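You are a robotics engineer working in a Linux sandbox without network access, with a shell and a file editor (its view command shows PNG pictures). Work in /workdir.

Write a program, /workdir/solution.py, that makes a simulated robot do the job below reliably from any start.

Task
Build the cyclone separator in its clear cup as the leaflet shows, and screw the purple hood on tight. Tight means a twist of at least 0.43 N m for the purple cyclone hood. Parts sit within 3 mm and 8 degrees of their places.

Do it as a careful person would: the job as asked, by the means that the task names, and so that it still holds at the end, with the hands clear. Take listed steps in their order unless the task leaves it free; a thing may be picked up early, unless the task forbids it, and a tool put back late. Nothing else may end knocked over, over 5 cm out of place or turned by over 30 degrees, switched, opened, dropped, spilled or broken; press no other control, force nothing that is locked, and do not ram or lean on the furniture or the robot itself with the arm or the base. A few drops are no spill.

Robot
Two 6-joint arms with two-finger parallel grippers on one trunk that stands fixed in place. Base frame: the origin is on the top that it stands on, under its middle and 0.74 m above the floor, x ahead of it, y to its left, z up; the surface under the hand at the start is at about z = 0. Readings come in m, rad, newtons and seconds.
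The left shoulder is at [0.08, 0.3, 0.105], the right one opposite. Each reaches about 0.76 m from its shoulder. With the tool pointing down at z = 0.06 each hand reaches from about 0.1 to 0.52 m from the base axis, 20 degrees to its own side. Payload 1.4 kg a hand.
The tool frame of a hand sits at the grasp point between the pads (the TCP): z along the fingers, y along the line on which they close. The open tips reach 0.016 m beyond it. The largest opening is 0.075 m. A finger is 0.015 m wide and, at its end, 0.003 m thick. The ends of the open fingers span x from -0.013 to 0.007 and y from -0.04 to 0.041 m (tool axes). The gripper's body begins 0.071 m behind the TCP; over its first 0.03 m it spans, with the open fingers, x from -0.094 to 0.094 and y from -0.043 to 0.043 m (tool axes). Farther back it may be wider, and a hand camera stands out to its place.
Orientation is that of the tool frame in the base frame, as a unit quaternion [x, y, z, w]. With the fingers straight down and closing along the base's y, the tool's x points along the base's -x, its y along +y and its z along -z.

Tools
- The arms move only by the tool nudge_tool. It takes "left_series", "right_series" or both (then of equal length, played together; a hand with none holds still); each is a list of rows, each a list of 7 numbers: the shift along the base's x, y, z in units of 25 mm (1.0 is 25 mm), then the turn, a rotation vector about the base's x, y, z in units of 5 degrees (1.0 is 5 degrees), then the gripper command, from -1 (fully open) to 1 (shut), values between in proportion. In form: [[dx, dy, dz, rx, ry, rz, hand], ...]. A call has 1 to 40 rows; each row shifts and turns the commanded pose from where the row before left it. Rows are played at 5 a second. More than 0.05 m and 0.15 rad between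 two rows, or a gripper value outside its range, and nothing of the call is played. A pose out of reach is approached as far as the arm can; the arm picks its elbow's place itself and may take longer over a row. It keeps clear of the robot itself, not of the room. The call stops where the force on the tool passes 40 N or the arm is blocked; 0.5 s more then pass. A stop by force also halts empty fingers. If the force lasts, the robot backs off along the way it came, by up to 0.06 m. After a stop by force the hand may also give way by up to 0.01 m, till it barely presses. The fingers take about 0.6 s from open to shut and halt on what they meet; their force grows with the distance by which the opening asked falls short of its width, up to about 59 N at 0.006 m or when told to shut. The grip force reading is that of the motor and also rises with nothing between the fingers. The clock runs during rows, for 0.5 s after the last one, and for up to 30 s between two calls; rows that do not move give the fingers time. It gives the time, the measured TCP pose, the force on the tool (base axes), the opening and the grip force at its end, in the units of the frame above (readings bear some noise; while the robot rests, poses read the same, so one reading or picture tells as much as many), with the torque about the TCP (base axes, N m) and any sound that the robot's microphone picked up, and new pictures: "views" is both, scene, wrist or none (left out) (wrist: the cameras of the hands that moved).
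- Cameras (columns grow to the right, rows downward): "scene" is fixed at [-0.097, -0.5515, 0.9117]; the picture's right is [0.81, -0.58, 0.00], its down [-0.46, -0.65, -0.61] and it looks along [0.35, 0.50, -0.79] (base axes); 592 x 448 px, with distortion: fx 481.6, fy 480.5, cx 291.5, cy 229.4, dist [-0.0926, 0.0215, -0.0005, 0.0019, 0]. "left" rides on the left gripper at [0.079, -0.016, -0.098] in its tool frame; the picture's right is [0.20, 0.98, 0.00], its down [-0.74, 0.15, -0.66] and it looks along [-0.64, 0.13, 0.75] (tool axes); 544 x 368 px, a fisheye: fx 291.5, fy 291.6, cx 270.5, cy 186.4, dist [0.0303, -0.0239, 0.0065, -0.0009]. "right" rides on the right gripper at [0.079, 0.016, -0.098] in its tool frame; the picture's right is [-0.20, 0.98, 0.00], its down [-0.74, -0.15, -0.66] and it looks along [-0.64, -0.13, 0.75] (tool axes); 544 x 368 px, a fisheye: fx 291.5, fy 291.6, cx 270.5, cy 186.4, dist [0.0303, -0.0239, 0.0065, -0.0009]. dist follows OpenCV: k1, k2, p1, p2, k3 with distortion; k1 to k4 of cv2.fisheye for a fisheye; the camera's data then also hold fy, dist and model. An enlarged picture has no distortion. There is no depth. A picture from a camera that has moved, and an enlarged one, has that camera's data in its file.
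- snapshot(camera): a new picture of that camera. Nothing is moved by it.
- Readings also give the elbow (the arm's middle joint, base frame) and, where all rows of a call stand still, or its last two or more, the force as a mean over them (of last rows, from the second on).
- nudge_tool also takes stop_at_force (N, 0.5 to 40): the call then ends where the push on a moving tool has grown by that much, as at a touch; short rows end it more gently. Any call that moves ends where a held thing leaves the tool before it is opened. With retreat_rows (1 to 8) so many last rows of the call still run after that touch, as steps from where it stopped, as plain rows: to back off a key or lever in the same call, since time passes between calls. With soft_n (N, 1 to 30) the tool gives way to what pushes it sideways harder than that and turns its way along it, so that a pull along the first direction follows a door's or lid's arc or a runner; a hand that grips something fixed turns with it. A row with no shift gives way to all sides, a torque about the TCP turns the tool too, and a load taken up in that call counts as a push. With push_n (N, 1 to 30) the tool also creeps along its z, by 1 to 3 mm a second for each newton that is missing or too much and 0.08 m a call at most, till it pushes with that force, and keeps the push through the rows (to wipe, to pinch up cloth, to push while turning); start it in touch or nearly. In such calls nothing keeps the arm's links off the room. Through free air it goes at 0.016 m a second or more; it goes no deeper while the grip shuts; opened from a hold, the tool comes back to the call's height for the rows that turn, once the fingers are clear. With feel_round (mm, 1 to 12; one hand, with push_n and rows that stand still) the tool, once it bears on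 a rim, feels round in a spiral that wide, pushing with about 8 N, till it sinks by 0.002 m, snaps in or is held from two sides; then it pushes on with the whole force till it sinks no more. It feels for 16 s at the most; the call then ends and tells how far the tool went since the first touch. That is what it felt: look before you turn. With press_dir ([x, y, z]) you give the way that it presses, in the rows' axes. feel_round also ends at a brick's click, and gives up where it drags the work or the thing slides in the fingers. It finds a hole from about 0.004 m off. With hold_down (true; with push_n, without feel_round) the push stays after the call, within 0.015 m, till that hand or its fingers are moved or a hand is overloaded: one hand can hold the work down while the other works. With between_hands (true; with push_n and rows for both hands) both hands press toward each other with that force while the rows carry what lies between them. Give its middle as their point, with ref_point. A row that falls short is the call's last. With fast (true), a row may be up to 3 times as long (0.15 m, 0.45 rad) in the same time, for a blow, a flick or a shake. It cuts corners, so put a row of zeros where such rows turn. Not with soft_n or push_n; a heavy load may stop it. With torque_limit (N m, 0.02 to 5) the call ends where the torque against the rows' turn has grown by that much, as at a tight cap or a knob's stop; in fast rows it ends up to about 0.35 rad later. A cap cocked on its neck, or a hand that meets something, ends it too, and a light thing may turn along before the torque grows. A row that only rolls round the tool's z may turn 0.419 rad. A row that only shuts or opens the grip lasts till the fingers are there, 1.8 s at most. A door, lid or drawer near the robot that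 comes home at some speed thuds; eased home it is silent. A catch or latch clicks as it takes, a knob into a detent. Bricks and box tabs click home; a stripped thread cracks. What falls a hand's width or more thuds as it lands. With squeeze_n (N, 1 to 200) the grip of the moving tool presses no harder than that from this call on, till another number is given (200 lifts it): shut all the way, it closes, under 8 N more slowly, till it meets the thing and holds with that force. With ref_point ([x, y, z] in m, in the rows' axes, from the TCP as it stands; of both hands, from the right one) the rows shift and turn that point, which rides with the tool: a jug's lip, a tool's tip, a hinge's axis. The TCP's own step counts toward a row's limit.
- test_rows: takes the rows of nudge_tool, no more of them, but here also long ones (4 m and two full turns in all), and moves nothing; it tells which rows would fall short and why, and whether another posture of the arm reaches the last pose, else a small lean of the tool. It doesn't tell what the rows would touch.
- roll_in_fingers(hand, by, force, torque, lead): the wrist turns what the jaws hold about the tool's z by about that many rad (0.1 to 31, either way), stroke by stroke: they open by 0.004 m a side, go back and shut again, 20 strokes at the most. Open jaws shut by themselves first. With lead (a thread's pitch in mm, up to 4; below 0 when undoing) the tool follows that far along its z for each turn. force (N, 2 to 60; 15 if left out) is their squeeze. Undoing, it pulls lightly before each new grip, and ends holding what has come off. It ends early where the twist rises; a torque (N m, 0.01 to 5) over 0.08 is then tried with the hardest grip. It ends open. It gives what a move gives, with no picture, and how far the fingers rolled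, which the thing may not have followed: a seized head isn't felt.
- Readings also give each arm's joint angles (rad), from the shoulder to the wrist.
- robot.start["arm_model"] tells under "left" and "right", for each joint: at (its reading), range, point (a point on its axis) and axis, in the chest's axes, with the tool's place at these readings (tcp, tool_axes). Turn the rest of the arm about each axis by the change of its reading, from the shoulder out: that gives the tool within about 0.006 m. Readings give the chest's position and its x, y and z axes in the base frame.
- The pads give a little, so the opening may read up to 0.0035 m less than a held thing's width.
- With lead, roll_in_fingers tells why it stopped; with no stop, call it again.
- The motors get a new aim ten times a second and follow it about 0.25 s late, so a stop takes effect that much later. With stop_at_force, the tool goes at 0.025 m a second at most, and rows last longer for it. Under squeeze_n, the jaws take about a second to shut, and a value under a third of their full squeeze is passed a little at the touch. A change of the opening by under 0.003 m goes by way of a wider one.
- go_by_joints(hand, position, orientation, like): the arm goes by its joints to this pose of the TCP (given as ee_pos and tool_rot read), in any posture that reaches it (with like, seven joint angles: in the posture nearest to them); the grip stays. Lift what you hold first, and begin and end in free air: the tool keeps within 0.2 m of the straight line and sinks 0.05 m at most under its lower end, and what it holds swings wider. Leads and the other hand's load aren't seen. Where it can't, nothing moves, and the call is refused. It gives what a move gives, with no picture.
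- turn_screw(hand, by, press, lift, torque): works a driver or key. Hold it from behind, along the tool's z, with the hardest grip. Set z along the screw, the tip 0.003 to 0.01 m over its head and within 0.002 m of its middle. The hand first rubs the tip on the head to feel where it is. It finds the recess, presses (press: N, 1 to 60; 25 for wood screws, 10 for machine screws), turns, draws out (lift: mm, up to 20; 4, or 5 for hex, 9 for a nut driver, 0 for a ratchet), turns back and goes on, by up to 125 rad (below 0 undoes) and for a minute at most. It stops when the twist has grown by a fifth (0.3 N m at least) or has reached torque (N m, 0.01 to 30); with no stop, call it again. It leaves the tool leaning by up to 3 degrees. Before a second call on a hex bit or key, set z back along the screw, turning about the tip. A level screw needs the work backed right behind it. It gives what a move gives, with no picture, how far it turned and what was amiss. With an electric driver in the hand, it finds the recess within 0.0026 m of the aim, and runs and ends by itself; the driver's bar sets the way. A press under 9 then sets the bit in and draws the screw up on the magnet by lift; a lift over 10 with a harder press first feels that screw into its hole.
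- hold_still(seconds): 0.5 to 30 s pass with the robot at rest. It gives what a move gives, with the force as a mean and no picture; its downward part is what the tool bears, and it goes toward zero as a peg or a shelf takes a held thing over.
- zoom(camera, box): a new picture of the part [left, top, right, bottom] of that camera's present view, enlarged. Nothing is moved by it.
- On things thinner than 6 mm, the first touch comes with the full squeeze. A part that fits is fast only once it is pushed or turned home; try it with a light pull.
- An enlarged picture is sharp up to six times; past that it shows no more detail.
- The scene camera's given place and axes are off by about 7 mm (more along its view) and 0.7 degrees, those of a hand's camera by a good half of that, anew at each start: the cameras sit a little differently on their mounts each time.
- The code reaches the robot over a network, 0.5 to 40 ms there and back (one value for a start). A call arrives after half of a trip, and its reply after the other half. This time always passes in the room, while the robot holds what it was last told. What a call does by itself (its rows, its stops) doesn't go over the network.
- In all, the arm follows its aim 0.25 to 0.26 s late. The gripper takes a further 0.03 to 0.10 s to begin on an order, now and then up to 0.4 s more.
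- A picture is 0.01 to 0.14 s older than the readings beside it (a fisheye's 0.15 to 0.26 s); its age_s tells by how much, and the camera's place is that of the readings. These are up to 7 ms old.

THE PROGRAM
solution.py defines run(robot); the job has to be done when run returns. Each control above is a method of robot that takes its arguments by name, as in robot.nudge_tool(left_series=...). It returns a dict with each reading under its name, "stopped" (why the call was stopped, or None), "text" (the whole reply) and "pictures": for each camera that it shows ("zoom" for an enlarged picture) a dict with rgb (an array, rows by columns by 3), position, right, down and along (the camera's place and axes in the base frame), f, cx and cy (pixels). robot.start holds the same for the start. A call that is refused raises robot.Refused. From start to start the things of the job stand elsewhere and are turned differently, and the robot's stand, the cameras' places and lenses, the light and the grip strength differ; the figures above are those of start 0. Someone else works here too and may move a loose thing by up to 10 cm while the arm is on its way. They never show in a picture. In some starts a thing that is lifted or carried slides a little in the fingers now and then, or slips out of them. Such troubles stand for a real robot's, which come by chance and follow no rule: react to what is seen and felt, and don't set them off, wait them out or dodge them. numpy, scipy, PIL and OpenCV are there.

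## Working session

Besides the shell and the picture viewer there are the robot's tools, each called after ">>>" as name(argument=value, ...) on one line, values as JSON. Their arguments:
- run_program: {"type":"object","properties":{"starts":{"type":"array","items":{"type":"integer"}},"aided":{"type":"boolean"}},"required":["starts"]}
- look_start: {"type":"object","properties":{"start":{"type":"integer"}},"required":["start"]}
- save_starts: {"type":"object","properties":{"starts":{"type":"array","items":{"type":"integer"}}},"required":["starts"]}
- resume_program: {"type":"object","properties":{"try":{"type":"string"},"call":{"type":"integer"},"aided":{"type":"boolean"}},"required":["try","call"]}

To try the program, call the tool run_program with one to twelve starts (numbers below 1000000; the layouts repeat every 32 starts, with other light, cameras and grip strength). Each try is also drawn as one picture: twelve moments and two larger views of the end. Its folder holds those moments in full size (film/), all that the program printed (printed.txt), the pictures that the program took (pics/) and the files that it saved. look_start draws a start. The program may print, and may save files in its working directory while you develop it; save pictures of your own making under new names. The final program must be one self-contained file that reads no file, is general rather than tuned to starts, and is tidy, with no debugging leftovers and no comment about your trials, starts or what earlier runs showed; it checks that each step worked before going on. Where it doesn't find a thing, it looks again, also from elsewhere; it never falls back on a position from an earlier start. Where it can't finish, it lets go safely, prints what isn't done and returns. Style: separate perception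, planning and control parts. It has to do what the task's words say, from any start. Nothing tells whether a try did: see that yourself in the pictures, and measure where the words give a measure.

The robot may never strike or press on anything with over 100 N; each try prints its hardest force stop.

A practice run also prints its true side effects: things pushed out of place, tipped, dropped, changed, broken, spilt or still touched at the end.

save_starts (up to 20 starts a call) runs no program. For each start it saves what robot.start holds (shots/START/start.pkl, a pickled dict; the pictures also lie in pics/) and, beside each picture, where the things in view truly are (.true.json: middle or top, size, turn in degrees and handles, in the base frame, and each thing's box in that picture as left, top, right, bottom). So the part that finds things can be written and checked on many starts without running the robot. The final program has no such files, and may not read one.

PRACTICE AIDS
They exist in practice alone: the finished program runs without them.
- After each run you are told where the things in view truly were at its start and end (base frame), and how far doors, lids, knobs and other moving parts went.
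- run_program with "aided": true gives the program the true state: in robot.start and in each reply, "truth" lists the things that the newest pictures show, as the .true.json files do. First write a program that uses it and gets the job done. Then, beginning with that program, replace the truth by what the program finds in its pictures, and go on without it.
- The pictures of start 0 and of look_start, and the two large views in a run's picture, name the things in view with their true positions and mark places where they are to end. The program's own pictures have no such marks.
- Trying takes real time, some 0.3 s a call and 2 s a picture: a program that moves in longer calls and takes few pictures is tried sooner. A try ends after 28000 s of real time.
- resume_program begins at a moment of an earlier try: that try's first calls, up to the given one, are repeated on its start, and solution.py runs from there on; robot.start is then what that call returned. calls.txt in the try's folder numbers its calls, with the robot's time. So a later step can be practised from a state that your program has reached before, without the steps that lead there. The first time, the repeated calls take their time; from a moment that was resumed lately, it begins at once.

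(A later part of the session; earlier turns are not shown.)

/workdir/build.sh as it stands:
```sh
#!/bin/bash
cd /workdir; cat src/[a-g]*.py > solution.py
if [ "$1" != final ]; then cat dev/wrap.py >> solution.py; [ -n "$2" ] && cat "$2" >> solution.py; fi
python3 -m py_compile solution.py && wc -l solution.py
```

```bash
cd /workdir && cat src/g_job.py
```

```text
# =============================================================================
# The job: building
# =============================================================================

ATTEMPTS = 12           # at each step
REFUSALS = 32           # ways of getting at a part that are tried in one attempt
CREEP = 0.07            # how far the soft arm stretches, for the depth to which it presses
STALLED = 0.0045        # a part that stays this much higher than its aim has caught on something
WIGGLE = np.vstack([circle(2 * MM, 5, -0.003), (0, 0, -0.003)])
NUDGES = np.array([(0, 0), (0, 0), (1.5, 0), (-1.5, 0), (0, 1.5), (0, -1.5)]) * MM
TIGHT_TWIST = 0.58      # N m over the twist of free running; 0.43 is asked for
THREAD_STIFFNESS = 0.028 / DEG
LEAST_TURN, MOST_TURN = 270 * DEG, 1000 * DEG


class Screwing:
    """Turns the hood on its thread, stroke by stroke, and keeps count."""

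    def __init__(self, hood):
        self.hood, self.turned, self.moments = hood, 0.0, []

    @property
    def lacking(self):
        """How much twist is still to come; the readings include the joints' friction."""
        if not self.moments:
            return TIGHT_TWIST
        return TIGHT_TWIST + np.clip(np.median(self.moments[:12]), 0, 0.3) - self.moments[-1]

    def tools(self, grips):
        """Tool poses for grips on the hood, at the height that it has now come down to."""
        return shift(z=-THREAD_LEAD * self.turned) @ shift(*place(self.hood.pose)) @ grips

    def tighten(self, arm, stroke):
        """Clockwise strokes till the twist says that the hood is tight."""
        while self.lacking > 0.03:
            if self.turned > MOST_TURN:
                raise Trouble("it does not get tight")
            arm.grip(self.hood)
            angle, end = 0.0, STROKE_STEP * (len(stroke) - 1)
            while self.lacking > 0.03 and angle < end - DEG:
                step = min(np.clip(self.lacking / THREAD_STIFFNESS, 3 * DEG, 20 * DEG), end - angle)
                way = self.tools(rz(-angle - step * np.r_[0.5, 1]) @ stroke[0])
                arm.straight(shift(z=-PRESS) @ way, TRAVEL, touching=True)
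                if not arm.holds(HOOD):
                    raise Trouble("the fingers have slipped off")
                angle, self.turned = angle + step, self.turned + step
                self.moments.append(arm.read("moment")[2])
            arm.let_go(openings(HOOD)[0])
            if self.lacking > 0.03:
                arm.straight(self.tools(stroke[::-4]), TRAVEL)

    def undo(self, arm, stroke):
        """Strokes the other way, till the hood is off its thread."""
        for _ in range(int(self.turned / (STROKE_STEP * (len(stroke) - 1)) + 1.5)):
            arm.straight(self.tools(stroke[::4]), TRAVEL)
            arm.grip(self.hood)
            self.turned = max(0, self.turned - STROKE_STEP * (len(stroke) - 1))
            arm.straight(self.tools(stroke[::-4]), CARRY, touching=True)
            arm.let_go(openings(HOOD)[0])


class Job:
    def __init__(self, robot):
        link = Link(robot)
        self.arms = {name: Arm(link, name) for name in SIDE}
        self.bench = Bench()
        self.mover = Mover(self.arms, self.bench)
        self.eyes = Eyes(link, self.arms, self.bench)
        self.scout = Scout(self.arms, self.bench, self.eyes, self.mover)
        self.screwing, self.tight = None, False

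    def run(self):
        """Takes the leaflet's steps in their order; one that fails is tried again."""
        self.mover.rise()
        self.scout.survey()
        attempts = Counter()
        while not self.tight:
            to_do = self.bench.to_do
            kind = to_do[0] if to_do else HOOD
            attempts[len(to_do)] += 1
            if attempts[len(to_do)] == 1:
                for arm in self.arms.values():
                    arm.setbacks.clear()
            if attempts[len(to_do)] > ATTEMPTS:
                raise Trouble(f"too many attempts with the {kind.name} have failed")
            try:
                self.build_in(kind) if to_do else self.screw_tight()
            except MISHAPS as trouble:
                print(f"The {kind.name}: {trouble}.")
                self.recover()

    def build_in(self, kind):
        """Makes one move with a part of this kind: into its seat, or to a stopover."""
        built = len(self.bench.assembly)
        self.scout.update(kind)
        if len(self.bench.assembly) > built:
            return
        arm, move = self.go_for(kind)
        try:
            self.pick(arm, move)
            self.put(arm, move.spot)
        except MISHAPS:
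            arm.setbacks.append(arm.goal)
            raise

    def go_for(self, kind):
        """Chooses a move that the robot accepts, and brings the hand before the part."""
        things = self.bench.loose(kind)
        if not things:
            raise Trouble("it was not found")
        things = [thing for thing in things if self.bench.over_cup(thing)] or things
        planner = MovePlanner(self.mover.spaces())
        for _ in range(REFUSALS):
            thing, seat = planner.match(things, self.bench.seats(kind))
            move = planner.first_move(thing, seat, self.bench.stopovers(thing, thing.pose))
            arm = self.arms[move.hand]
            if move.cost == np.inf:
                break
            if self.mover.approach(arm, move.tool @ BACK_OFF, move.tool, openings(kind)[0]):
                return arm, move
        raise Trouble("neither hand can get at it")

    def pick(self, arm, move):
        self.scout.confirm(arm, move.thing)
        way = [move.tool @ shift(z=-0.035), move.tool]
        if not arm.accepts(arm.corners_through([arm.tool, *way])):
            raise OutOfReach(f"the {arm.name} arm cannot reach it")
        arm.straight(way, APPROACH)
        arm.settle(move.tool, PAD, 1.8 * MM)
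        arm.grip(move.thing)
        height = lift_height(self.mover.space(arm), move.thing, move.thing.pose)
        arm.straight([shift(z=height) @ arm.tool], APPROACH)
        self.scout.check_grip(arm)

    def carry(self, arm, spot):
        """Brings the held part over the spot, turned as suits the arm best."""
        thing, space = arm.load.thing, self.mover.space(arm)
        options = rz(np.arange(0, 2 * np.pi - DEG, spot.period or 3 * DEG)) @ inv(arm.load.pose)
        costs = place_cost(space, thing, spot, options)
        for _ in range(REFUSALS // 4 if np.isfinite(costs.min()) else 0):
            grip = options[(costs + space.aversion(spot.pose @ options)).argmin()]
            over = over_spot(arm.model, thing.kind, spot, grip)
            if self.mover.approach(arm, over, spot.pose @ grip):
                return
        raise Trouble("it cannot be put there as it is held")

    def put(self, arm, spot):
        """Puts the held part at the spot, and looks whether it sits there."""
        thing = arm.load.thing
        self.carry(arm, spot)
        target = spot.pose
        for nudge in NUDGES:
            above = shift(z=spot.entry + LOOK_ABOVE) @ tool_for(arm, target, spot.period)
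            arm.straight([above], APPROACH)
            self.scout.check_grip(arm)
            target, _ = self.scout.apparent(arm, spot, arm.held)
            if self.lower(arm, spot, shift(*nudge) @ target):
                break
        else:
            raise Trouble("it does not go in")
        thing.pose = spot.pose @ inv(target) @ arm.held.pose
        arm.let_go(openings(thing.kind)[1])
        self.mover.back_off(arm)
        self.bench.lose(thing)
        found = self.scout.inspect(arm, thing, spot)
        if not found or found.fixed != spot.final:
            raise Trouble("it is not seen to sit right")
        self.bench.things.append(found)

    def lower(self, arm, spot, target):
        """Lowers the held part onto the target; whether it went all the way."""
        tool = tool_for(arm, target, spot.period)
        out = (place(tool) - arm.model.foot) * (1, 1, 0)
        tool = shift(*-CREEP * spot.depth * out / norm(out)) @ tool
        poised = shift(z=spot.entry + 0.003) @ tool
        arm.straight([poised], INSERT)
        arm.settle(poised, place(arm.load.pose), 1.2 * MM)
        rest = max(spot.entry - 0.009 + spot.depth, 0)
        for height in np.linspace(0, rest, int(rest / 0.02 + 1.9))[::-1] - spot.depth:
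            for way in (shift(z=[height]), shift(*WIGGLE.T) @ shift(z=height)):
                arm.straight(way @ tool, INSERT, touching=True)
                if place(arm.held.pose)[2] - place(target)[2] < max(height, 0) + STALLED:
                    break
            else:
                return False
        tolerance = (0.6 if spot.depth == TOUCH else 1.2) * MM
        arm.settle(shift(z=-TOUCH) @ tool, place(arm.load.pose), tolerance)
        return True

    def screw_tight(self):
        """Screws the hood tight; if it jams on the way, frees it to be put on anew."""
        screwing = self.screwing = self.screwing or Screwing(self.bench.assembly[-1])
        hand, stroke = screwing_stroke(self.mover.spaces(), screwing.hood)
        if hand is None:
            raise Trouble("neither hand can turn it")
        arm, start = self.arms[hand], screwing.tools(stroke[0])
        if not self.mover.approach(arm, start @ BACK_OFF, start, openings(HOOD)[0]):
            raise Trouble(f"the {hand} arm cannot reach it")
        arm.straight([start], APPROACH)
        screwing.tighten(arm, stroke)
        if screwing.turned < LEAST_TURN:
            screwing.undo(arm, stroke)
            screwing.hood.fixed, self.screwing = False, None
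            raise Trouble("it jams before it is down")
        self.tight = True
        self.mover.back_off(arm)

    def recover(self):
        """After a trouble: puts down what is still held, and draws the hand back."""
        arm = self.mover.active
        if not arm:
            return
        thing = arm.load and arm.load.thing
        if thing and not thing.fixed:
            for spot in [*self.bench.stopovers(thing, arm.held.pose), Spot(thing.pose)]:
                with suppress(*MISHAPS):
                    if arm.holds(thing.kind):
                        return self.put(arm, spot)
            if arm.load:
                thing.pose = arm.held.pose
                self.bench.lose(thing)
        with suppress(*MISHAPS):
            arm.let_go(min(max(arm.opening, arm.width + 0.011), FULL_OPENING))
            self.mover.back_off(arm)


def run(robot):
    job = Job(robot)
    try:
        job.run()
    except MISHAPS as trouble:
        parts = [f"the {kind.name}" for kind in dict.fromkeys(job.bench.to_do)]
        print(f"Stopped: {trouble}. Not done: {', '.join([*parts, 'screwing the hood tight'])}.")
    try:
        if job.mover.active:
            job.mover.park(job.mover.active)
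    except MISHAPS as trouble:
        print(f"The hand could not be parked: {trouble}.")
```

```bash
cd /workdir && ./build.sh final && cp solution.py old/final_042.py && grep -n "open(\|savez\|imwrite\|pickle\|truth" solution.py
```

```text
2555 solution.py
```

>>> run_program(starts=[28,29,30,31,320,321,322,323,324,325,326,327], aided=false)

```text
start 28: the program ran to its end; ended at 605 s after 588 calls; force stops 0; side effects: none; picture: runs/043_start28/film.png
truly, at the start (base frame, m): grey dust tube middle [0.11, -0.045, 0.034], turned 76.0 degrees; orange dust skirt middle [0.28, 0.15, 0.014], turned -142.0 degrees; mesh shroud middle [0.456, 0.165, 0.025], turned 176.0 degrees; white cone deck middle [0.527, 0.324, 0.01], turned -120.0 degrees; yellow cyclone cone middle [0.193, 0.026, 0.027], turned 24.0 degrees; yellow cyclone cone middle [0.347, -0.238, 0.027], turned -23.0 degrees; yellow cyclone cone middle [0.435, -0.01, 0.027], turned 155.0 degrees; yellow cyclone cone middle [0.208, -0.347, 0.027], turned 16.0 degrees; yellow cyclone cone middle [0.471, -0.057, 0.027], turned 72.0 degrees; yellow cyclone cone middle [0.506, -0.251, 0.027], turned -115.0 degrees; blue vortex disc middle [0.427, -0.2, 0.018], turned -90.0 degrees; small pleated cartridge middle [0.099, -0.152, 0.015], turned -70.0 degrees; purple cyclone hood middle [0.446, -0.375, 0.053], turned -114.0 degrees; cone stand middle [0.282, -0.23, 0.02], turned -90.0 degrees; clear turbo brush cover middle [0.426, 0.52, 0.029], turned -90.0 degrees; red comb middle [0.302, 0.52, 0.024], turned -90.0 degrees
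truly, at the end (base frame, m): grey dust tube middle [0.292, -0.034, 0.048], turned 50.0 degrees; orange dust skirt middle [0.292, -0.034, 0.059], turned 161.0 degrees; mesh shroud middle [0.292, -0.034, 0.084], turned 132.0 degrees; small pleated cartridge middle [0.293, -0.034, 0.141], turned -36.0 degrees; purple cyclone hood middle [0.292, -0.034, 0.132], turned -138.0 degrees; cone stand middle [0.282, -0.23, 0.02], turned -90.0 degrees

start 29: the program ran to its end; ended at 638 s after 562 calls; force stops 0; side effects: none; picture: runs/043_start29/film.png
truly, at the start (base frame, m): grey dust tube middle [0.435, 0.024, 0.034], turned 146.0 degrees; orange dust skirt middle [0.256, 0.398, 0.014], turned 80.0 degrees; mesh shroud middle [0.354, 0.252, 0.025], turned -6.0 degrees; white cone deck middle [0.524, 0.364, 0.01], turned -104.0 degrees; yellow cyclone cone middle [0.478, 0.132, 0.027], turned 113.0 degrees; yellow cyclone cone middle [0.161, 0.114, 0.027], turned -124.0 degrees; yellow cyclone cone middle [0.224, 0.207, 0.027], turned 52.0 degrees; yellow cyclone cone middle [0.178, -0.002, 0.027], turned -88.0 degrees; yellow cyclone cone middle [0.142, 0.053, 0.027], turned -42.0 degrees; yellow cyclone cone middle [0.238, -0.267, 0.027], turned -64.0 degrees; blue vortex disc middle [0.445, -0.094, 0.018], turned -94.0 degrees; small pleated cartridge middle [0.167, -0.179, 0.015], turned -36.0 degrees; purple cyclone hood middle [0.427, -0.251, 0.053], turned 0.0 degrees; cone stand middle [0.282, -0.13, 0.02], turned -90.0 degrees; clear cyclone cup middle [0.308, 0.065, 0.049], turned -90.0 degrees; cyclone leaflet middle [0.636, 0.065, 0.133], turned -90.0 degrees
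truly, at the end (base frame, m): grey dust tube middle [0.292, 0.065, 0.048], turned 127.0 degrees; orange dust skirt middle [0.293, 0.065, 0.059], turned 15.0 degrees; mesh shroud middle [0.292, 0.065, 0.084], turned -50.0 degrees; white cone deck middle [0.292, 0.064, 0.102], turned -150.0 degrees; yellow cyclone cone middle [0.261, 0.082, 0.095], turned 36.0 degrees; yellow cyclone cone middle [0.291, 0.029, 0.095], turned -111.0 degrees; yellow cyclone cone middle [0.322, 0.047, 0.095], turned 17.0 degrees; yellow cyclone cone middle [0.292, 0.1, 0.095], turned -97.0 degrees; yellow cyclone cone middle [0.322, 0.082, 0.095], turned 68.0 degrees; yellow cyclone cone middle [0.261, 0.047, 0.095], turned -16.0 degrees; blue vortex disc middle [0.291, 0.065, 0.131], turned -90.0 degrees; small pleated cartridge middle [0.291, 0.064, 0.141], turned 5.0 degrees; purple cyclone hood middle [0.292, 0.065, 0.132], turned -24.0 degrees; bearing block middle [0.247, 0.588, 0.022], turned -90.0 degrees; red comb middle [0.302, 0.62, 0.024], turned -90.0 degrees; comb board middle [0.272, 0.62, 0.011], turned -90.0 degrees

start 30: the program ran to its end; ended at 602 s after 579 calls; force stops 0; side effects: none; picture: runs/043_start30/film.png
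truly, at the start (base frame, m): grey dust tube middle [0.152, 0.003, 0.034], turned -141.0 degrees; orange dust skirt middle [0.259, 0.355, 0.014], turned 51.0 degrees; mesh shroud middle [0.325, 0.182, 0.025], turned 72.0 degrees; white cone deck middle [0.515, 0.347, 0.01], turned 17.0 degrees; yellow cyclone cone middle [0.147, -0.301, 0.027], turned 45.0 degrees; yellow cyclone cone middle [0.327, -0.087, 0.027], turned 33.0 degrees; yellow cyclone cone middle [0.389, -0.302, 0.027], turned -45.0 degrees; yellow cyclone cone middle [0.173, -0.233, 0.027], turned -43.0 degrees; yellow cyclone cone middle [0.462, 0.022, 0.027], turned -15.0 degrees; yellow cyclone cone middle [0.449, 0.098, 0.027], turned -122.0 degrees; blue vortex disc middle [0.428, -0.121, 0.018], turned -95.0 degrees; small pleated cartridge middle [0.275, -0.361, 0.015], turned -88.0 degrees; purple cyclone hood middle [0.51, -0.318, 0.053], turned -22.0 degrees; cone stand middle [0.282, -0.18, 0.02], turned -90.0 degrees; clear turbo brush cover middle [0.426, 0.57, 0.029], turned -90.0 degrees; bearing block middle [0.247, 0.538, 0.022], turned -90.0 degrees
truly, at the end (base frame, m): yellow cyclone cone middle [0.293, 0.051, 0.095], turned -43.0 degrees; small pleated cartridge middle [0.292, 0.016, 0.141], turned -1.0 degrees; purple cyclone hood middle [0.292, 0.015, 0.132], turned -47.0 degrees; cone stand middle [0.282, -0.18, 0.02], turned -90.0 degrees

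start 31: the program ran to its end; ended at 570 s after 501 calls; force stops 0; side effects: none; picture: runs/043_start31/film.png
truly, at the start (base frame, m): grey dust tube middle [0.168, 0.029, 0.034], turned 171.0 degrees; orange dust skirt middle [0.176, 0.171, 0.014], turned -178.0 degrees; mesh shroud middle [0.451, 0.164, 0.025], turned -95.0 degrees; white cone deck middle [0.496, 0.308, 0.01], turned -10.0 degrees; yellow cyclone cone middle [0.494, 0.032, 0.027], turned 62.0 degrees; yellow cyclone cone middle [0.481, -0.032, 0.027], turned -109.0 degrees; yellow cyclone cone middle [0.426, 0.023, 0.027], turned 112.0 degrees; yellow cyclone cone middle [0.169, -0.031, 0.027], turned -21.0 degrees; yellow cyclone cone middle [0.122, -0.147, 0.027], turned -16.0 degrees; yellow cyclone cone middle [0.156, -0.246, 0.027], turned 133.0 degrees; blue vortex disc middle [0.414, -0.136, 0.018], turned -80.0 degrees; small pleated cartridge middle [0.253, -0.344, 0.015], turned -75.0 degrees; purple cyclone hood middle [0.499, -0.315, 0.053], turned -48.0 degrees; cone stand middle [0.282, -0.18, 0.02], turned -90.0 degrees; clear turbo brush cover middle [0.426, 0.57, 0.029], turned -90.0 degrees; bearing block middle [0.247, 0.538, 0.022], turned -90.0 degrees
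truly, at the end (base frame, m): yellow cyclone cone middle [0.264, 0.034, 0.095], turned 152.0 degrees; blue vortex disc middle [0.293, 0.015, 0.131], turned -31.0 degrees; small pleated cartridge middle [0.293, 0.015, 0.141], turned 12.0 degrees; purple cyclone hood middle [0.292, 0.015, 0.132], turned -54.0 degrees; bearing block middle [0.247, 0.538, 0.022], turned -90.0 degrees; red comb middle [0.302, 0.57, 0.024], turned -90.0 degrees; bearing block middle [0.247, 0.602, 0.022], turned -90.0 degrees; comb board middle [0.272, 0.57, 0.011], turned -90.0 degrees; clear turbo brush cover middle [0.426, 0.57, 0.029], turned -90.0 degrees; cone stand middle [0.282, -0.18, 0.02], turned -90.0 degrees; turbo brush shell middle [0.308, 0.795, 0.026], turned -90.0 degrees

start 320: the program ran to its end; ended at 588 s after 533 calls; force stops 0; side effects: none; picture: runs/043_start320/film.png
truly, at the start (base frame, m): grey dust tube middle [0.443, 0.103, 0.034], turned 120.0 degrees; orange dust skirt middle [0.258, 0.349, 0.014], turned 76.0 degrees; mesh shroud middle [0.442, 0.268, 0.025], turned 62.0 degrees; white cone deck middle [0.455, 0.441, 0.01], turned 142.0 degrees; yellow cyclone cone middle [0.076, -0.092, 0.027], turned 170.0 degrees; yellow cyclone cone middle [0.217, 0.243, 0.027], turned 12.0 degrees; yellow cyclone cone middle [0.13, 0.036, 0.027], turned -100.0 degrees; yellow cyclone cone middle [0.346, -0.145, 0.027], turned 173.0 degrees; yellow cyclone cone middle [0.172, -0.335, 0.027], turned -73.0 degrees; yellow cyclone cone middle [0.445, 0.02, 0.027], turned 63.0 degrees; blue vortex disc middle [0.427, -0.1, 0.018], turned -90.0 degrees; small pleated cartridge middle [0.301, -0.335, 0.015], turned 140.0 degrees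; purple cyclone hood middle [0.489, -0.269, 0.053], turned -121.0 degrees; cone stand middle [0.282, -0.13, 0.02], turned -90.0 degrees; clear cyclone cup middle [0.308, 0.065, 0.049], turned -90.0 degrees; cyclone leaflet middle [0.636, 0.065, 0.133], turned -90.0 degrees
truly, at the end (base frame, m): yellow cyclone cone middle [0.293, 0.101, 0.095], turned 154.0 degrees; yellow cyclone cone middle [0.322, 0.048, 0.095], turned -155.0 degrees; yellow cyclone cone middle [0.261, 0.049, 0.095], turned -158.0 degrees; blue vortex disc middle [0.292, 0.066, 0.131], turned -91.0 degrees; small pleated cartridge middle [0.292, 0.066, 0.141], turned -74.0 degrees; purple cyclone hood middle [0.292, 0.065, 0.132], turned -148.0 degrees; turbo brush shell middle [0.308, 0.845, 0.026], turned -90.0 degrees; bearing block middle [0.247, 0.652, 0.022], turned -90.0 degrees; comb board middle [0.272, 0.62, 0.011], turned -90.0 degrees; bearing block middle [0.247, 0.588, 0.022], turned -90.0 degrees; red comb middle [0.302, 0.62, 0.024], turned -90.0 degrees; cone stand middle [0.282, -0.13, 0.02], turned -90.0 degrees

start 321: the program ran to its end; ended at 609 s after 542 calls; force stops 0; side effects: none; picture: runs/043_start321/film.png
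truly, at the start (base frame, m): grey dust tube middle [0.121, 0.157, 0.034], turned 168.0 degrees; orange dust skirt middle [0.305, 0.355, 0.014], turned -91.0 degrees; mesh shroud middle [0.427, 0.204, 0.025], turned 89.0 degrees; white cone deck middle [0.513, 0.387, 0.01], turned -168.0 degrees; yellow cyclone cone middle [0.175, -0.056, 0.027], turned 97.0 degrees; yellow cyclone cone middle [0.143, -0.105, 0.027], turned -144.0 degrees; yellow cyclone cone middle [0.385, -0.05, 0.027], turned -128.0 degrees; yellow cyclone cone middle [0.455, 0.013, 0.027], turned 110.0 degrees; yellow cyclone cone middle [0.224, -0.223, 0.027], turned -16.0 degrees; yellow cyclone cone middle [0.207, -0.099, 0.027], turned -172.0 degrees; blue vortex disc middle [0.41, -0.153, 0.018], turned 11.0 degrees; small pleated cartridge middle [0.354, -0.299, 0.015], turned -63.0 degrees; purple cyclone hood middle [0.578, -0.291, 0.053], turned -22.0 degrees; cone stand middle [0.282, -0.13, 0.02], turned -90.0 degrees; clear cyclone cup middle [0.308, 0.065, 0.049], turned -90.0 degrees; cyclone leaflet middle [0.636, 0.065, 0.133], turned -90.0 degrees
truly, at the end (base frame, m): grey dust tube middle [0.293, 0.066, 0.048], turned 126.0 degrees; orange dust skirt middle [0.292, 0.065, 0.059], turned -151.0 degrees; mesh shroud middle [0.292, 0.066, 0.084], turned 47.0 degrees; yellow cyclone cone middle [0.292, 0.101, 0.095], turned 96.0 degrees; yellow cyclone cone middle [0.322, 0.084, 0.095], turned -118.0 degrees; yellow cyclone cone middle [0.292, 0.031, 0.095], turned 160.0 degrees; yellow cyclone cone middle [0.262, 0.048, 0.095], turned -49.0 degrees; yellow cyclone cone middle [0.261, 0.083, 0.095], turned -169.0 degrees; blue vortex disc middle [0.292, 0.066, 0.131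], turned 30.0 degrees; small pleated cartridge middle [0.292, 0.066, 0.141], turned 1.0 degrees; purple cyclone hood middle [0.292, 0.065, 0.132], turned -28.0 degrees; bearing block middle [0.247, 0.588, 0.022], turned -90.0 degrees; red comb middle [0.302, 0.62, 0.024], turned -90.0 degrees; comb board middle [0.272, 0.62, 0.011], turned -90.0 degrees; bearing block middle [0.247, 0.652, 0.022], turned -90.0 degrees; clear turbo brush cover middle [0.426, 0.62, 0.029], turned -90.0 degrees

start 322: the program ran to its end; ended at 572 s after 505 calls; force stops 0; side effects: none; picture: runs/043_start322/film.png
truly, at the start (base frame, m): grey dust tube middle [0.133, 0.027, 0.034], turned 92.0 degrees; orange dust skirt middle [0.24, 0.099, 0.014], turned -98.0 degrees; mesh shroud middle [0.427, 0.089, 0.025], turned -82.0 degrees; white cone deck middle [0.522, 0.261, 0.01], turned -39.0 degrees; yellow cyclone cone middle [0.285, -0.187, 0.027], turned 34.0 degrees; yellow cyclone cone middle [0.459, -0.015, 0.027], turned -103.0 degrees; yellow cyclone cone middle [0.475, -0.088, 0.027], turned 109.0 degrees; yellow cyclone cone middle [0.165, -0.13, 0.027], turned 50.0 degrees; yellow cyclone cone middle [0.203, -0.2, 0.027], turned -154.0 degrees; yellow cyclone cone middle [0.134, -0.247, 0.027], turned -110.0 degrees; blue vortex disc middle [0.419, -0.262, 0.018], turned -92.0 degrees; small pleated cartridge middle [0.251, -0.46, 0.015], turned 22.0 degrees; purple cyclone hood middle [0.438, -0.408, 0.053], turned 90.0 degrees; cone stand middle [0.282, -0.28, 0.02], turned -90.0 degrees; clear turbo brush cover middle [0.426, 0.47, 0.029], turned -90.0 degrees; red comb middle [0.302, 0.47, 0.024], turned -90.0 degrees
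truly, at the end (base frame, m): orange dust skirt middle [0.291, -0.084, 0.059], turned -170.0 degrees; mesh shroud middle [0.293, -0.084, 0.084], turned -105.0 degrees; yellow cyclone cone middle [0.263, -0.067, 0.095], turned -35.0 degrees; blue vortex disc middle [0.293, -0.084, 0.131], turned -90.0 degrees; small pleated cartridge middle [0.293, -0.084, 0.141], turned 65.0 degrees; purple cyclone hood middle [0.292, -0.085, 0.132], turned 93.0 degrees; cone stand middle [0.282, -0.28, 0.02], turned -90.0 degrees
The blue vortex disc: something near it has been moved.

start 323: the program ran to its end; ended at 624 s after 526 calls; force stops 0; side effects: none; picture: runs/043_start323/film.png
truly, at the start (base frame, m): grey dust tube middle [0.327, 0.025, 0.034], turned 104.0 degrees; orange dust skirt middle [0.182, 0.111, 0.014], turned -179.0 degrees; mesh shroud middle [0.458, 0.053, 0.025], turned -87.0 degrees; white cone deck middle [0.449, 0.196, 0.01], turned -93.0 degrees; yellow cyclone cone middle [0.468, -0.098, 0.027], turned 21.0 degrees; yellow cyclone cone middle [0.159, -0.08, 0.027], turned 69.0 degrees; yellow cyclone cone middle [0.333, -0.483, 0.027], turned -73.0 degrees; yellow cyclone cone middle [0.441, -0.18, 0.027], turned 83.0 degrees; yellow cyclone cone middle [0.254, 0.026, 0.027], turned 12.0 degrees; yellow cyclone cone middle [0.39, -0.437, 0.027], turned 19.0 degrees; blue vortex disc middle [0.41, -0.277, 0.018], turned -3.0 degrees; small pleated cartridge middle [0.14, -0.484, 0.015], turned 50.0 degrees; purple cyclone hood middle [0.545, -0.478, 0.053], turned 52.0 degrees; clear turbo brush cover middle [0.426, 0.42, 0.029], turned -90.0 degrees; cone stand middle [0.282, -0.33, 0.02], turned -90.0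 degrees; red comb middle [0.302, 0.42, 0.024], turned -90.0 degrees
truly, at the end (base frame, m): grey dust tube middle [0.293, -0.134, 0.048], turned 96.0 degrees; orange dust skirt middle [0.293, -0.135, 0.059], turned 120.0 degrees; mesh shroud middle [0.293, -0.135, 0.084], turned -117.0 degrees; yellow cyclone cone middle [0.293, -0.1, 0.095], turned 50.0 degrees; yellow cyclone cone middle [0.323, -0.152, 0.095], turned -41.0 degrees; yellow cyclone cone middle [0.323, -0.117, 0.095], turned 86.0 degrees; small pleated cartridge middle [0.294, -0.135, 0.141], turned 178.0 degrees; purple cyclone hood middle [0.292, -0.135, 0.132], turned 36.0 degrees; bearing block middle [0.247, 0.452, 0.022], turned -90.0 degrees; red comb middle [0.302, 0.42, 0.024], turned -90.0 degrees; bearing block middle [0.247, 0.388, 0.022], turned -90.0 degrees; comb board middle [0.272, 0.42, 0.011], turned -90.0 degrees; clear turbo brush cover middle [0.426, 0.42, 0.029], turned -90.0 degrees; turbo brush shell middle [0.308, 0.645, 0.026], turned -90.0 degrees

start 324: the program ran to its end; ended at 607 s after 542 calls; force stops 0; side effects: none; picture: runs/043_start324/film.png
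truly, at the start (base frame, m): grey dust tube middle [0.144, 0.154, 0.034], turned 90.0 degrees; orange dust skirt middle [0.248, 0.291, 0.014], turned 44.0 degrees; mesh shroud middle [0.429, 0.132, 0.025], turned -88.0 degrees; white cone deck middle [0.427, 0.344, 0.01], turned -16.0 degrees; yellow cyclone cone middle [0.199, 0.07, 0.027], turned 120.0 degrees; yellow cyclone cone middle [0.167, -0.1, 0.01], turned 14.0 degrees; yellow cyclone cone middle [0.326, 0.098, 0.027], turned 30.0 degrees; yellow cyclone cone middle [0.442, -0.126, 0.027], turned -158.0 degrees; yellow cyclone cone middle [0.189, -0.324, 0.027], turned -157.0 degrees; yellow cyclone cone middle [0.19, -0.06, 0.027], turned -38.0 degrees; blue vortex disc middle [0.422, -0.21, 0.018], turned -93.0 degrees; small pleated cartridge middle [0.374, -0.348, 0.015], turned 90.0 degrees; purple cyclone hood middle [0.537, -0.373, 0.053], turned -136.0 degrees; cone stand middle [0.216, -0.201, 0.02], turned -74.0 degrees; clear turbo brush cover middle [0.426, 0.52, 0.029], turned -90.0 degrees; red comb middle [0.302, 0.52, 0.024], turned -90.0 degrees
truly, at the end (base frame, m): grey dust tube middle [0.292, -0.034, 0.048], turned 66.0 degrees; orange dust skirt middle [0.292, -0.033, 0.059], turned -19.0 degrees; mesh shroud middle [0.293, -0.034, 0.084], turned -125.0 degrees; yellow cyclone cone middle [0.294, -0.07, 0.095], turned -79.0 degrees; yellow cyclone cone middle [0.323, -0.053, 0.095], turned 6.0 degrees; yellow cyclone cone middle [0.294, 0.0, 0.095], turned -81.0 degrees; blue vortex disc middle [0.294, -0.035, 0.131], turned -31.0 degrees; small pleated cartridge middle [0.294, -0.035, 0.141], turned 140.0 degrees; purple cyclone hood middle [0.292, -0.035, 0.132], turned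 -168.0 degrees; cone stand middle [0.216, -0.201, 0.02], turned -74.0 degrees

start 325: the program ran to its end; ended at 614 s after 597 calls; force stops 0; side effects: none; picture: runs/043_start325/film.png
truly, at the start (base frame, m): grey dust tube middle [0.158, 0.11, 0.034], turned -7.0 degrees; orange dust skirt middle [0.302, 0.127, 0.014], turned 72.0 degrees; mesh shroud middle [0.456, 0.15, 0.025], turned 175.0 degrees; white cone deck middle [0.459, 0.338, 0.01], turned -84.0 degrees; yellow cyclone cone middle [0.496, -0.063, 0.027], turned -76.0 degrees; yellow cyclone cone middle [0.457, 0.016, 0.027], turned 127.0 degrees; yellow cyclone cone middle [0.209, -0.373, 0.027], turned -106.0 degrees; yellow cyclone cone middle [0.172, -0.13, 0.027], turned -39.0 degrees; yellow cyclone cone middle [0.278, -0.398, 0.027], turned -56.0 degrees; yellow cyclone cone middle [0.421, -0.06, 0.027], turned 158.0 degrees; blue vortex disc middle [0.423, -0.184, 0.018], turned 141.0 degrees; small pleated cartridge middle [0.066, -0.118, 0.015], turned 73.0 degrees; purple cyclone hood middle [0.537, -0.363, 0.053], turned -148.0 degrees; cone stand middle [0.282, -0.23, 0.02], turned -90.0 degrees; clear turbo brush cover middle [0.426, 0.52, 0.029], turned -90.0 degrees; red comb middle [0.302, 0.52, 0.024], turned -90.0 degrees
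truly, at the end (base frame, m): grey dust tube middle [0.292, -0.035, 0.048], turned -4.0 degrees; orange dust skirt middle [0.292, -0.035, 0.059], turned 68.0 degrees; mesh shroud middle [0.293, -0.034, 0.084], turned 146.0 degrees; small pleated cartridge middle [0.293, -0.035, 0.141], turned 120.0 degrees; purple cyclone hood middle [0.292, -0.035, 0.132], turned -176.0 degrees; bearing block middle [0.247, 0.488, 0.022], turned -90.0 degrees; red comb middle [0.302, 0.52, 0.024], turned -90.0 degrees; bearing block middle [0.247, 0.552, 0.022], turned -90.0 degrees; comb board middle [0.272, 0.52, 0.011], turned -90.0 degrees; clear turbo brush cover middle [0.426, 0.52, 0.029], turned -90.0 degrees; turbo brush shell middle [0.308, 0.745, 0.026], turned -90.0 degrees

start 326: the program ran to its end; ended at 618 s after 578 calls; force stops 0; side effects: none; picture: runs/043_start326/film.png
truly, at the start (base frame, m): grey dust tube middle [0.319, 0.196, 0.034], turned -113.0 degrees; orange dust skirt middle [0.199, 0.017, 0.014], turned -25.0 degrees; mesh shroud middle [0.395, 0.054, 0.025], turned -88.0 degrees; white cone deck middle [0.452, 0.208, 0.01], turned 152.0 degrees; yellow cyclone cone middle [0.115, -0.121, 0.027], turned 98.0 degrees; yellow cyclone cone middle [0.074, -0.495, 0.027], turned 41.0 degrees; yellow cyclone cone middle [0.324, -0.453, 0.027], turned 28.0 degrees; yellow cyclone cone middle [0.188, -0.08, 0.027], turned 79.0 degrees; yellow cyclone cone middle [0.144, -0.181, 0.027], turned 119.0 degrees; yellow cyclone cone middle [0.425, -0.231, 0.027], turned -53.0 degrees; blue vortex disc middle [0.436, -0.335, 0.018], turned -2.0 degrees; small pleated cartridge middle [0.182, -0.395, 0.015], turned -104.0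 degrees; purple cyclone hood middle [0.504, -0.48, 0.053], turned 102.0 degrees; clear turbo brush cover middle [0.426, 0.42, 0.029], turned -90.0 degrees; cone stand middle [0.282, -0.33, 0.02], turned -90.0 degrees; red comb middle [0.302, 0.42, 0.024], turned -90.0 degrees
truly, at the end (base frame, m): grey dust tube middle [0.292, -0.135, 0.048], turned -160.0 degrees; orange dust skirt middle [0.292, -0.135, 0.059], turned -71.0 degrees; mesh shroud middle [0.292, -0.134, 0.084], turned -104.0 degrees; white cone deck middle [0.292, -0.135, 0.102], turned 86.0 degrees; yellow cyclone cone middle [0.263, -0.115, 0.095], turned 90.0 degrees; yellow cyclone cone middle [0.324, -0.12, 0.095], turned -179.0 degrees; yellow cyclone cone middle [0.321, -0.154, 0.095], turned 27.0 degrees; yellow cyclone cone middle [0.261, -0.15, 0.095], turned 69.0 degrees; yellow cyclone cone middle [0.294, -0.1, 0.095], turned -152.0 degrees; yellow cyclone cone middle [0.29, -0.169, 0.095], turned -14.0 degrees; small pleated cartridge middle [0.292, -0.136, 0.141], turned -87.0 degrees; purple cyclone hood middle [0.292, -0.134, 0.132], turned 82.0 degrees; bearing block middle [0.247, 0.452, 0.022], turned -90.0 degrees; red comb middle [0.302, 0.42, 0.024], turned -90.0 degrees; bearing block middle [0.247, 0.388, 0.022], turned -90.0 degrees; comb board middle [0.272, 0.42, 0.011], turned -90.0 degrees

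start 327: the program ran to its end; ended at 613 s after 564 calls; force stops 0; side effects: none; picture: runs/043_start327/film.png
truly, at the start (base frame, m): grey dust tube middle [0.173, 0.222, 0.034], turned 9.0 degrees; orange dust skirt middle [0.247, 0.406, 0.014], turned -167.0 degrees; mesh shroud middle [0.429, 0.256, 0.025], turned -87.0 degrees; white cone deck middle [0.544, 0.421, 0.01], turned 179.0 degrees; yellow cyclone cone middle [0.495, -0.002, 0.027], turned -2.0 degrees; yellow cyclone cone middle [0.36, -0.13, 0.027], turned 48.0 degrees; yellow cyclone cone middle [0.388, -0.282, 0.027], turned 136.0 degrees; yellow cyclone cone middle [0.166, -0.177, 0.027], turned 0.0 degrees; yellow cyclone cone middle [0.434, 0.0, 0.027], turned -94.0 degrees; yellow cyclone cone middle [0.428, 0.06, 0.027], turned 28.0 degrees; blue vortex disc middle [0.455, -0.102, 0.018], turned -18.0 degrees; small pleated cartridge middle [0.297, -0.279, 0.015], turned 149.0 degrees; purple cyclone hood middle [0.49, -0.257, 0.053], turned -95.0 degrees; cone stand middle [0.282, -0.13, 0.02], turned -90.0 degrees; clear cyclone cup middle [0.308, 0.065, 0.049], turned -90.0 degrees; cyclone leaflet middle [0.636, 0.065, 0.133], turned -90.0 degrees
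truly, at the end (base frame, m): yellow cyclone cone middle [0.294, 0.101, 0.095], turned 13.0 degrees; blue vortex disc middle [0.293, 0.066, 0.131], turned 29.0 degrees; small pleated cartridge middle [0.292, 0.066, 0.141], turned -155.0 degrees; purple cyclone hood middle [0.292, 0.065, 0.132], turned -120.0 degrees; cone stand middle [0.282, -0.13, 0.02], turned -90.0 degrees
The mesh shroud: it is no longer where it was seen.
```

```bash
cd /workdir; cmp solution.py old/final_042.py && echo same; ls runs/043_start28 runs/043_start28/film; cat show.py | head -40; for s in 28 29 30 31 320 321 322 323 324 325 326 327; do echo "$s: $(cat runs/043_start$s/printed.txt | head -3 | cut -c1-150)"; done; tail -12 runs/043_start28/calls.txt | cut -c1-250
```

```text
same
runs/043_start28:
calls.txt
film
film.png
pics
printed.txt
solution.py

runs/043_start28/film:
00_0s.png
01_24s.png
02_63s.png
03_84s.png
04_107s.png
05_141s.png
06_201s.png
07_253s.png
08_313s.png
09_386s.png
10_541s.png
11_605s.png
import sys
exec(open('/workdir/dev/lib.py').read())
R=Run(sys.argv[1]); cols=int(sys.argv[2]); sc=float(sys.argv[3]); ims=[]
for a in sys.argv[4:]:
    if a[0]=='v': ims.append(label(draw(R.view(int(a[1:])),[],scale=sc),a))
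    elif a[0]=='r': ims.append(label(draw(R.view(int(a[1:])),[],scale=sc,mask=False),a))
    elif a[0]=='a': ims.append(R.picture(int(a[1:]),sc,True))
    else: ims.append(R.picture(int(a),sc))
tile(ims,cols)
28: 
29: 
30: 
31: 
320: 
321: 
322: The blue vortex disc: something near it has been moved.
323: 
324: 
325: 
326: 
327: The mesh shroud: it is no longer where it was seen.
577 586.4 s nudge_tool
578 587.7 s nudge_tool
579 591.7 s nudge_tool
580 593.0 s nudge_tool
581 594.5 s nudge_tool
582 596.0 s nudge_tool
583 597.3 s nudge_tool
584 598.0 s nudge_tool
585 599.3 s nudge_tool
586 601.0 s nudge_tool
587 601.1 s test_rows
588 605.0 s nudge_tool
```

View /workdir/runs/043_start28/film.png

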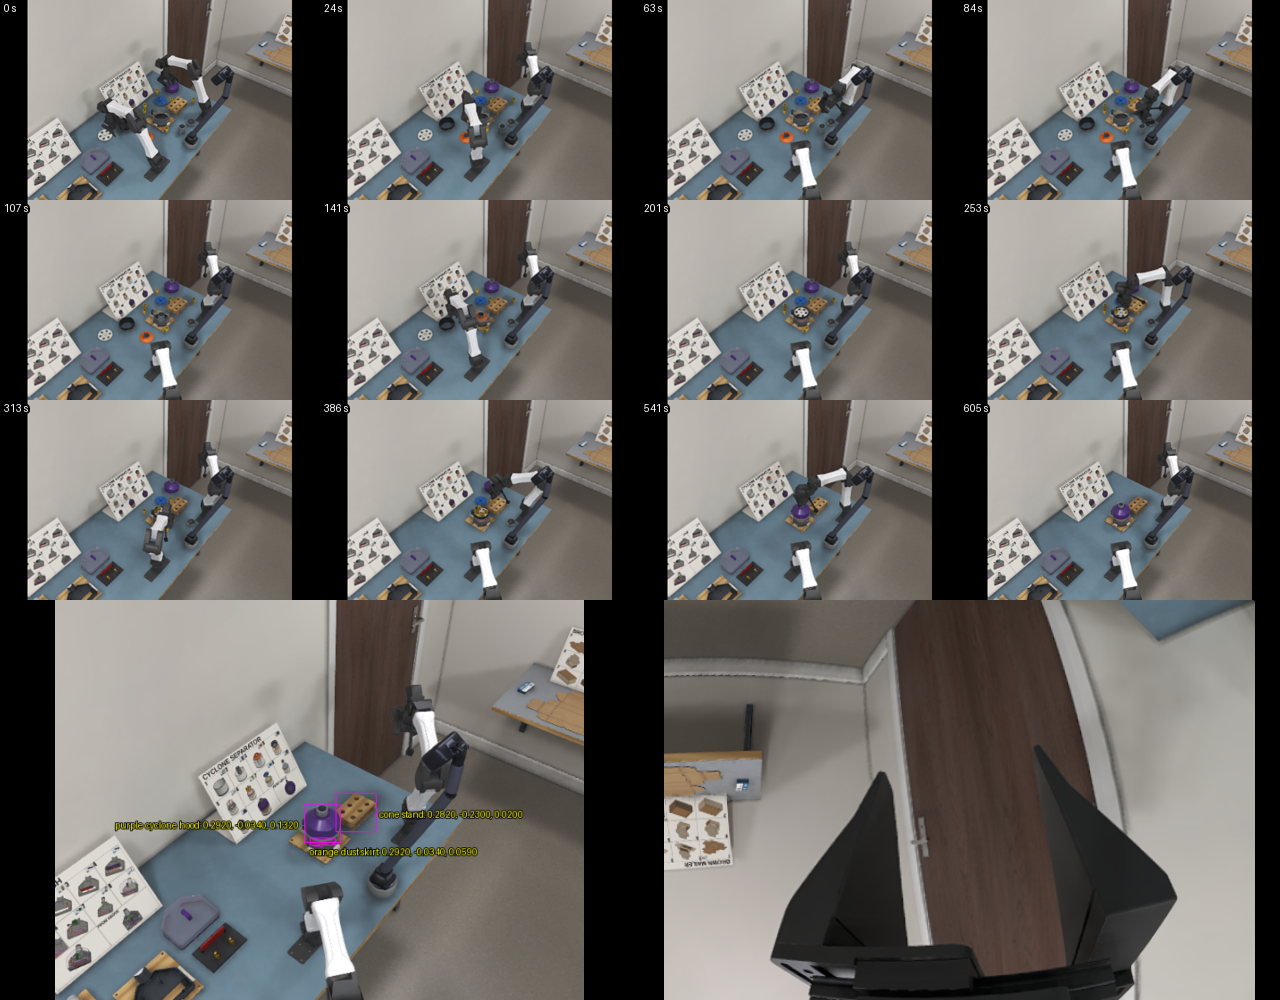

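```bash
cd /workdir && ls runs/043_start28/pics | wc -l; ls runs/043_start28/pics | tail -30 | tr '\n' ' '; echo; cat runs/043_start28/pics/$(ls runs/043_start28/pics | grep json | tail -1) | cut -c1-600; echo; ls dev; grep -n "zoom\|snapshot" runs/043_start28/calls.txt | tail -32 | awk '{printf "%s %s %s; ", $1,$2,$4}'
```

```text
474
545_zoom.json 545_zoom.png 546_zoom.json 546_zoom.png 547_zoom.json 547_zoom.png 548_zoom.json 548_zoom.png 549_zoom.json 549_zoom.png 550_zoom.json 550_zoom.png 551_zoom.json 551_zoom.png 552_zoom.json 552_zoom.png 553_zoom.json 553_zoom.png 560_right.json 560_right.png 561_zoom.json 561_zoom.png 566_zoom.json 566_zoom.png 571_zoom.json 571_zoom.png 572_zoom.json 572_zoom.png 583_zoom.json 583_zoom.png 
{"position": [0.192, -0.1287, 0.2859], "right": [-0.6141, 0.7838, 0.0928], "down": [0.369, 0.1812, 0.9116], "along": [0.6977, 0.594, -0.4005], "f": 633.5, "cx": 286.2, "cy": 494.4, "age_s": 0.236}

base.py
bias.py
bias2.py
bias3.py
bias4.py
bias5.py
bias5b.py
bundle.py
cal0.py
cam.py
cams.py
cred.py
digest.py
dims.py
drop.py
drop_stats.py
e1.py
e10.py
e11.py
e12.py
e13.py
e2.py
e3.py
e4.py
e5.py
e6.py
e7.py
e8.py
e9.py
exp_lib2.py
explore_lib.py
fallen.py
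final.py
final2.py
flip.py
geo.py
kin.py
lib.py
lint.py
lowerstats.py
lyingtest.py
lyingtest2.py
model0.py
moves.py
movetest.py
noscene.py
parktest.py
photo.py
plantest.py
probe.py
probefit.py
remeasure.py
routetest.py
sag.py
shapes0.py
stack.py
sub.py
truthlib.py
w.py
wrap.py
454:454 433.2 zoom; 464:464 443.7 zoom; 465:465 444.7 zoom; 466:466 444.8 zoom; 467:467 444.8 zoom; 468:468 444.8 zoom; 469:469 444.8 zoom; 470:470 444.8 zoom; 471:471 444.9 zoom; 472:472 444.9 zoom; 473:473 444.9 zoom; 480:480 463.7 snapshot; 481:481 464.0 zoom; 489:489 472.2 zoom; 493:493 478.0 zoom; 494:494 478.4 zoom; 501:501 486.4 zoom; 502:502 487.3 zoom; 503:503 487.3 zoom; 504:504 487.3 zoom; 505:505 487.3 zoom; 506:506 487.3 zoom; 507:507 487.4 zoom; 508:508 487.4 zoom; 509:509 487.4 zoom; 510:510 487.4 zoom; 517:517 501.3 snapshot; 518:518 501.4 zoom; 523:523 506.2 zoom; 527:527 513.2 zoom; 528:528 513.4 zoom; 539:539 525.6 zoom; 
```

```bash
cd /workdir && cat > dev/stages.py <<'EOF'
"""montage of the last inspection close-ups of clean runs: stages.py RUN OUT starts..."""
import sys, json, glob, os, numpy as np, cv2
run, out, starts = sys.argv[1], sys.argv[2], sys.argv[3:]
rows=[]
for s in starts:
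    d=f'/workdir/runs/{int(run):03d}_start{s}/pics'
    fs=sorted(glob.glob(d+'/*_zoom.png'), key=lambda f:int(os.path.basename(f).split('_')[0]))
    sizes=[cv2.imread(f).shape[:2] for f in fs]
    hand=[sz==(544,544) or sz[0]==sz[1] for sz in sizes]
    num=[int(os.path.basename(f).split('_')[0]) for f in fs]
    ins=[i for i in range(len(fs)) if hand[i] and (i+1==len(fs) or not hand[i+1])]
    ims=[]
    for i in ins[-5:]:
        im=cv2.resize(cv2.imread(fs[i]),(300,300),interpolation=cv2.INTER_AREA)
        cv2.putText(im,f'{s}:{num[i]}',(4,18),0,0.6,(0,0,255),2); ims.append(im)
    rows.append(np.hstack(ims))
cv2.imwrite(out,np.vstack(rows))
EOF
python3 dev/stages.py 43 /tmp/s1.png 28 29 30 31; python3 dev/stages.py 43 /tmp/s2.png 320 321 322 323; python3 dev/stages.py 43 /tmp/s3.png 324 325 326 327
```

```text
(no output)
```

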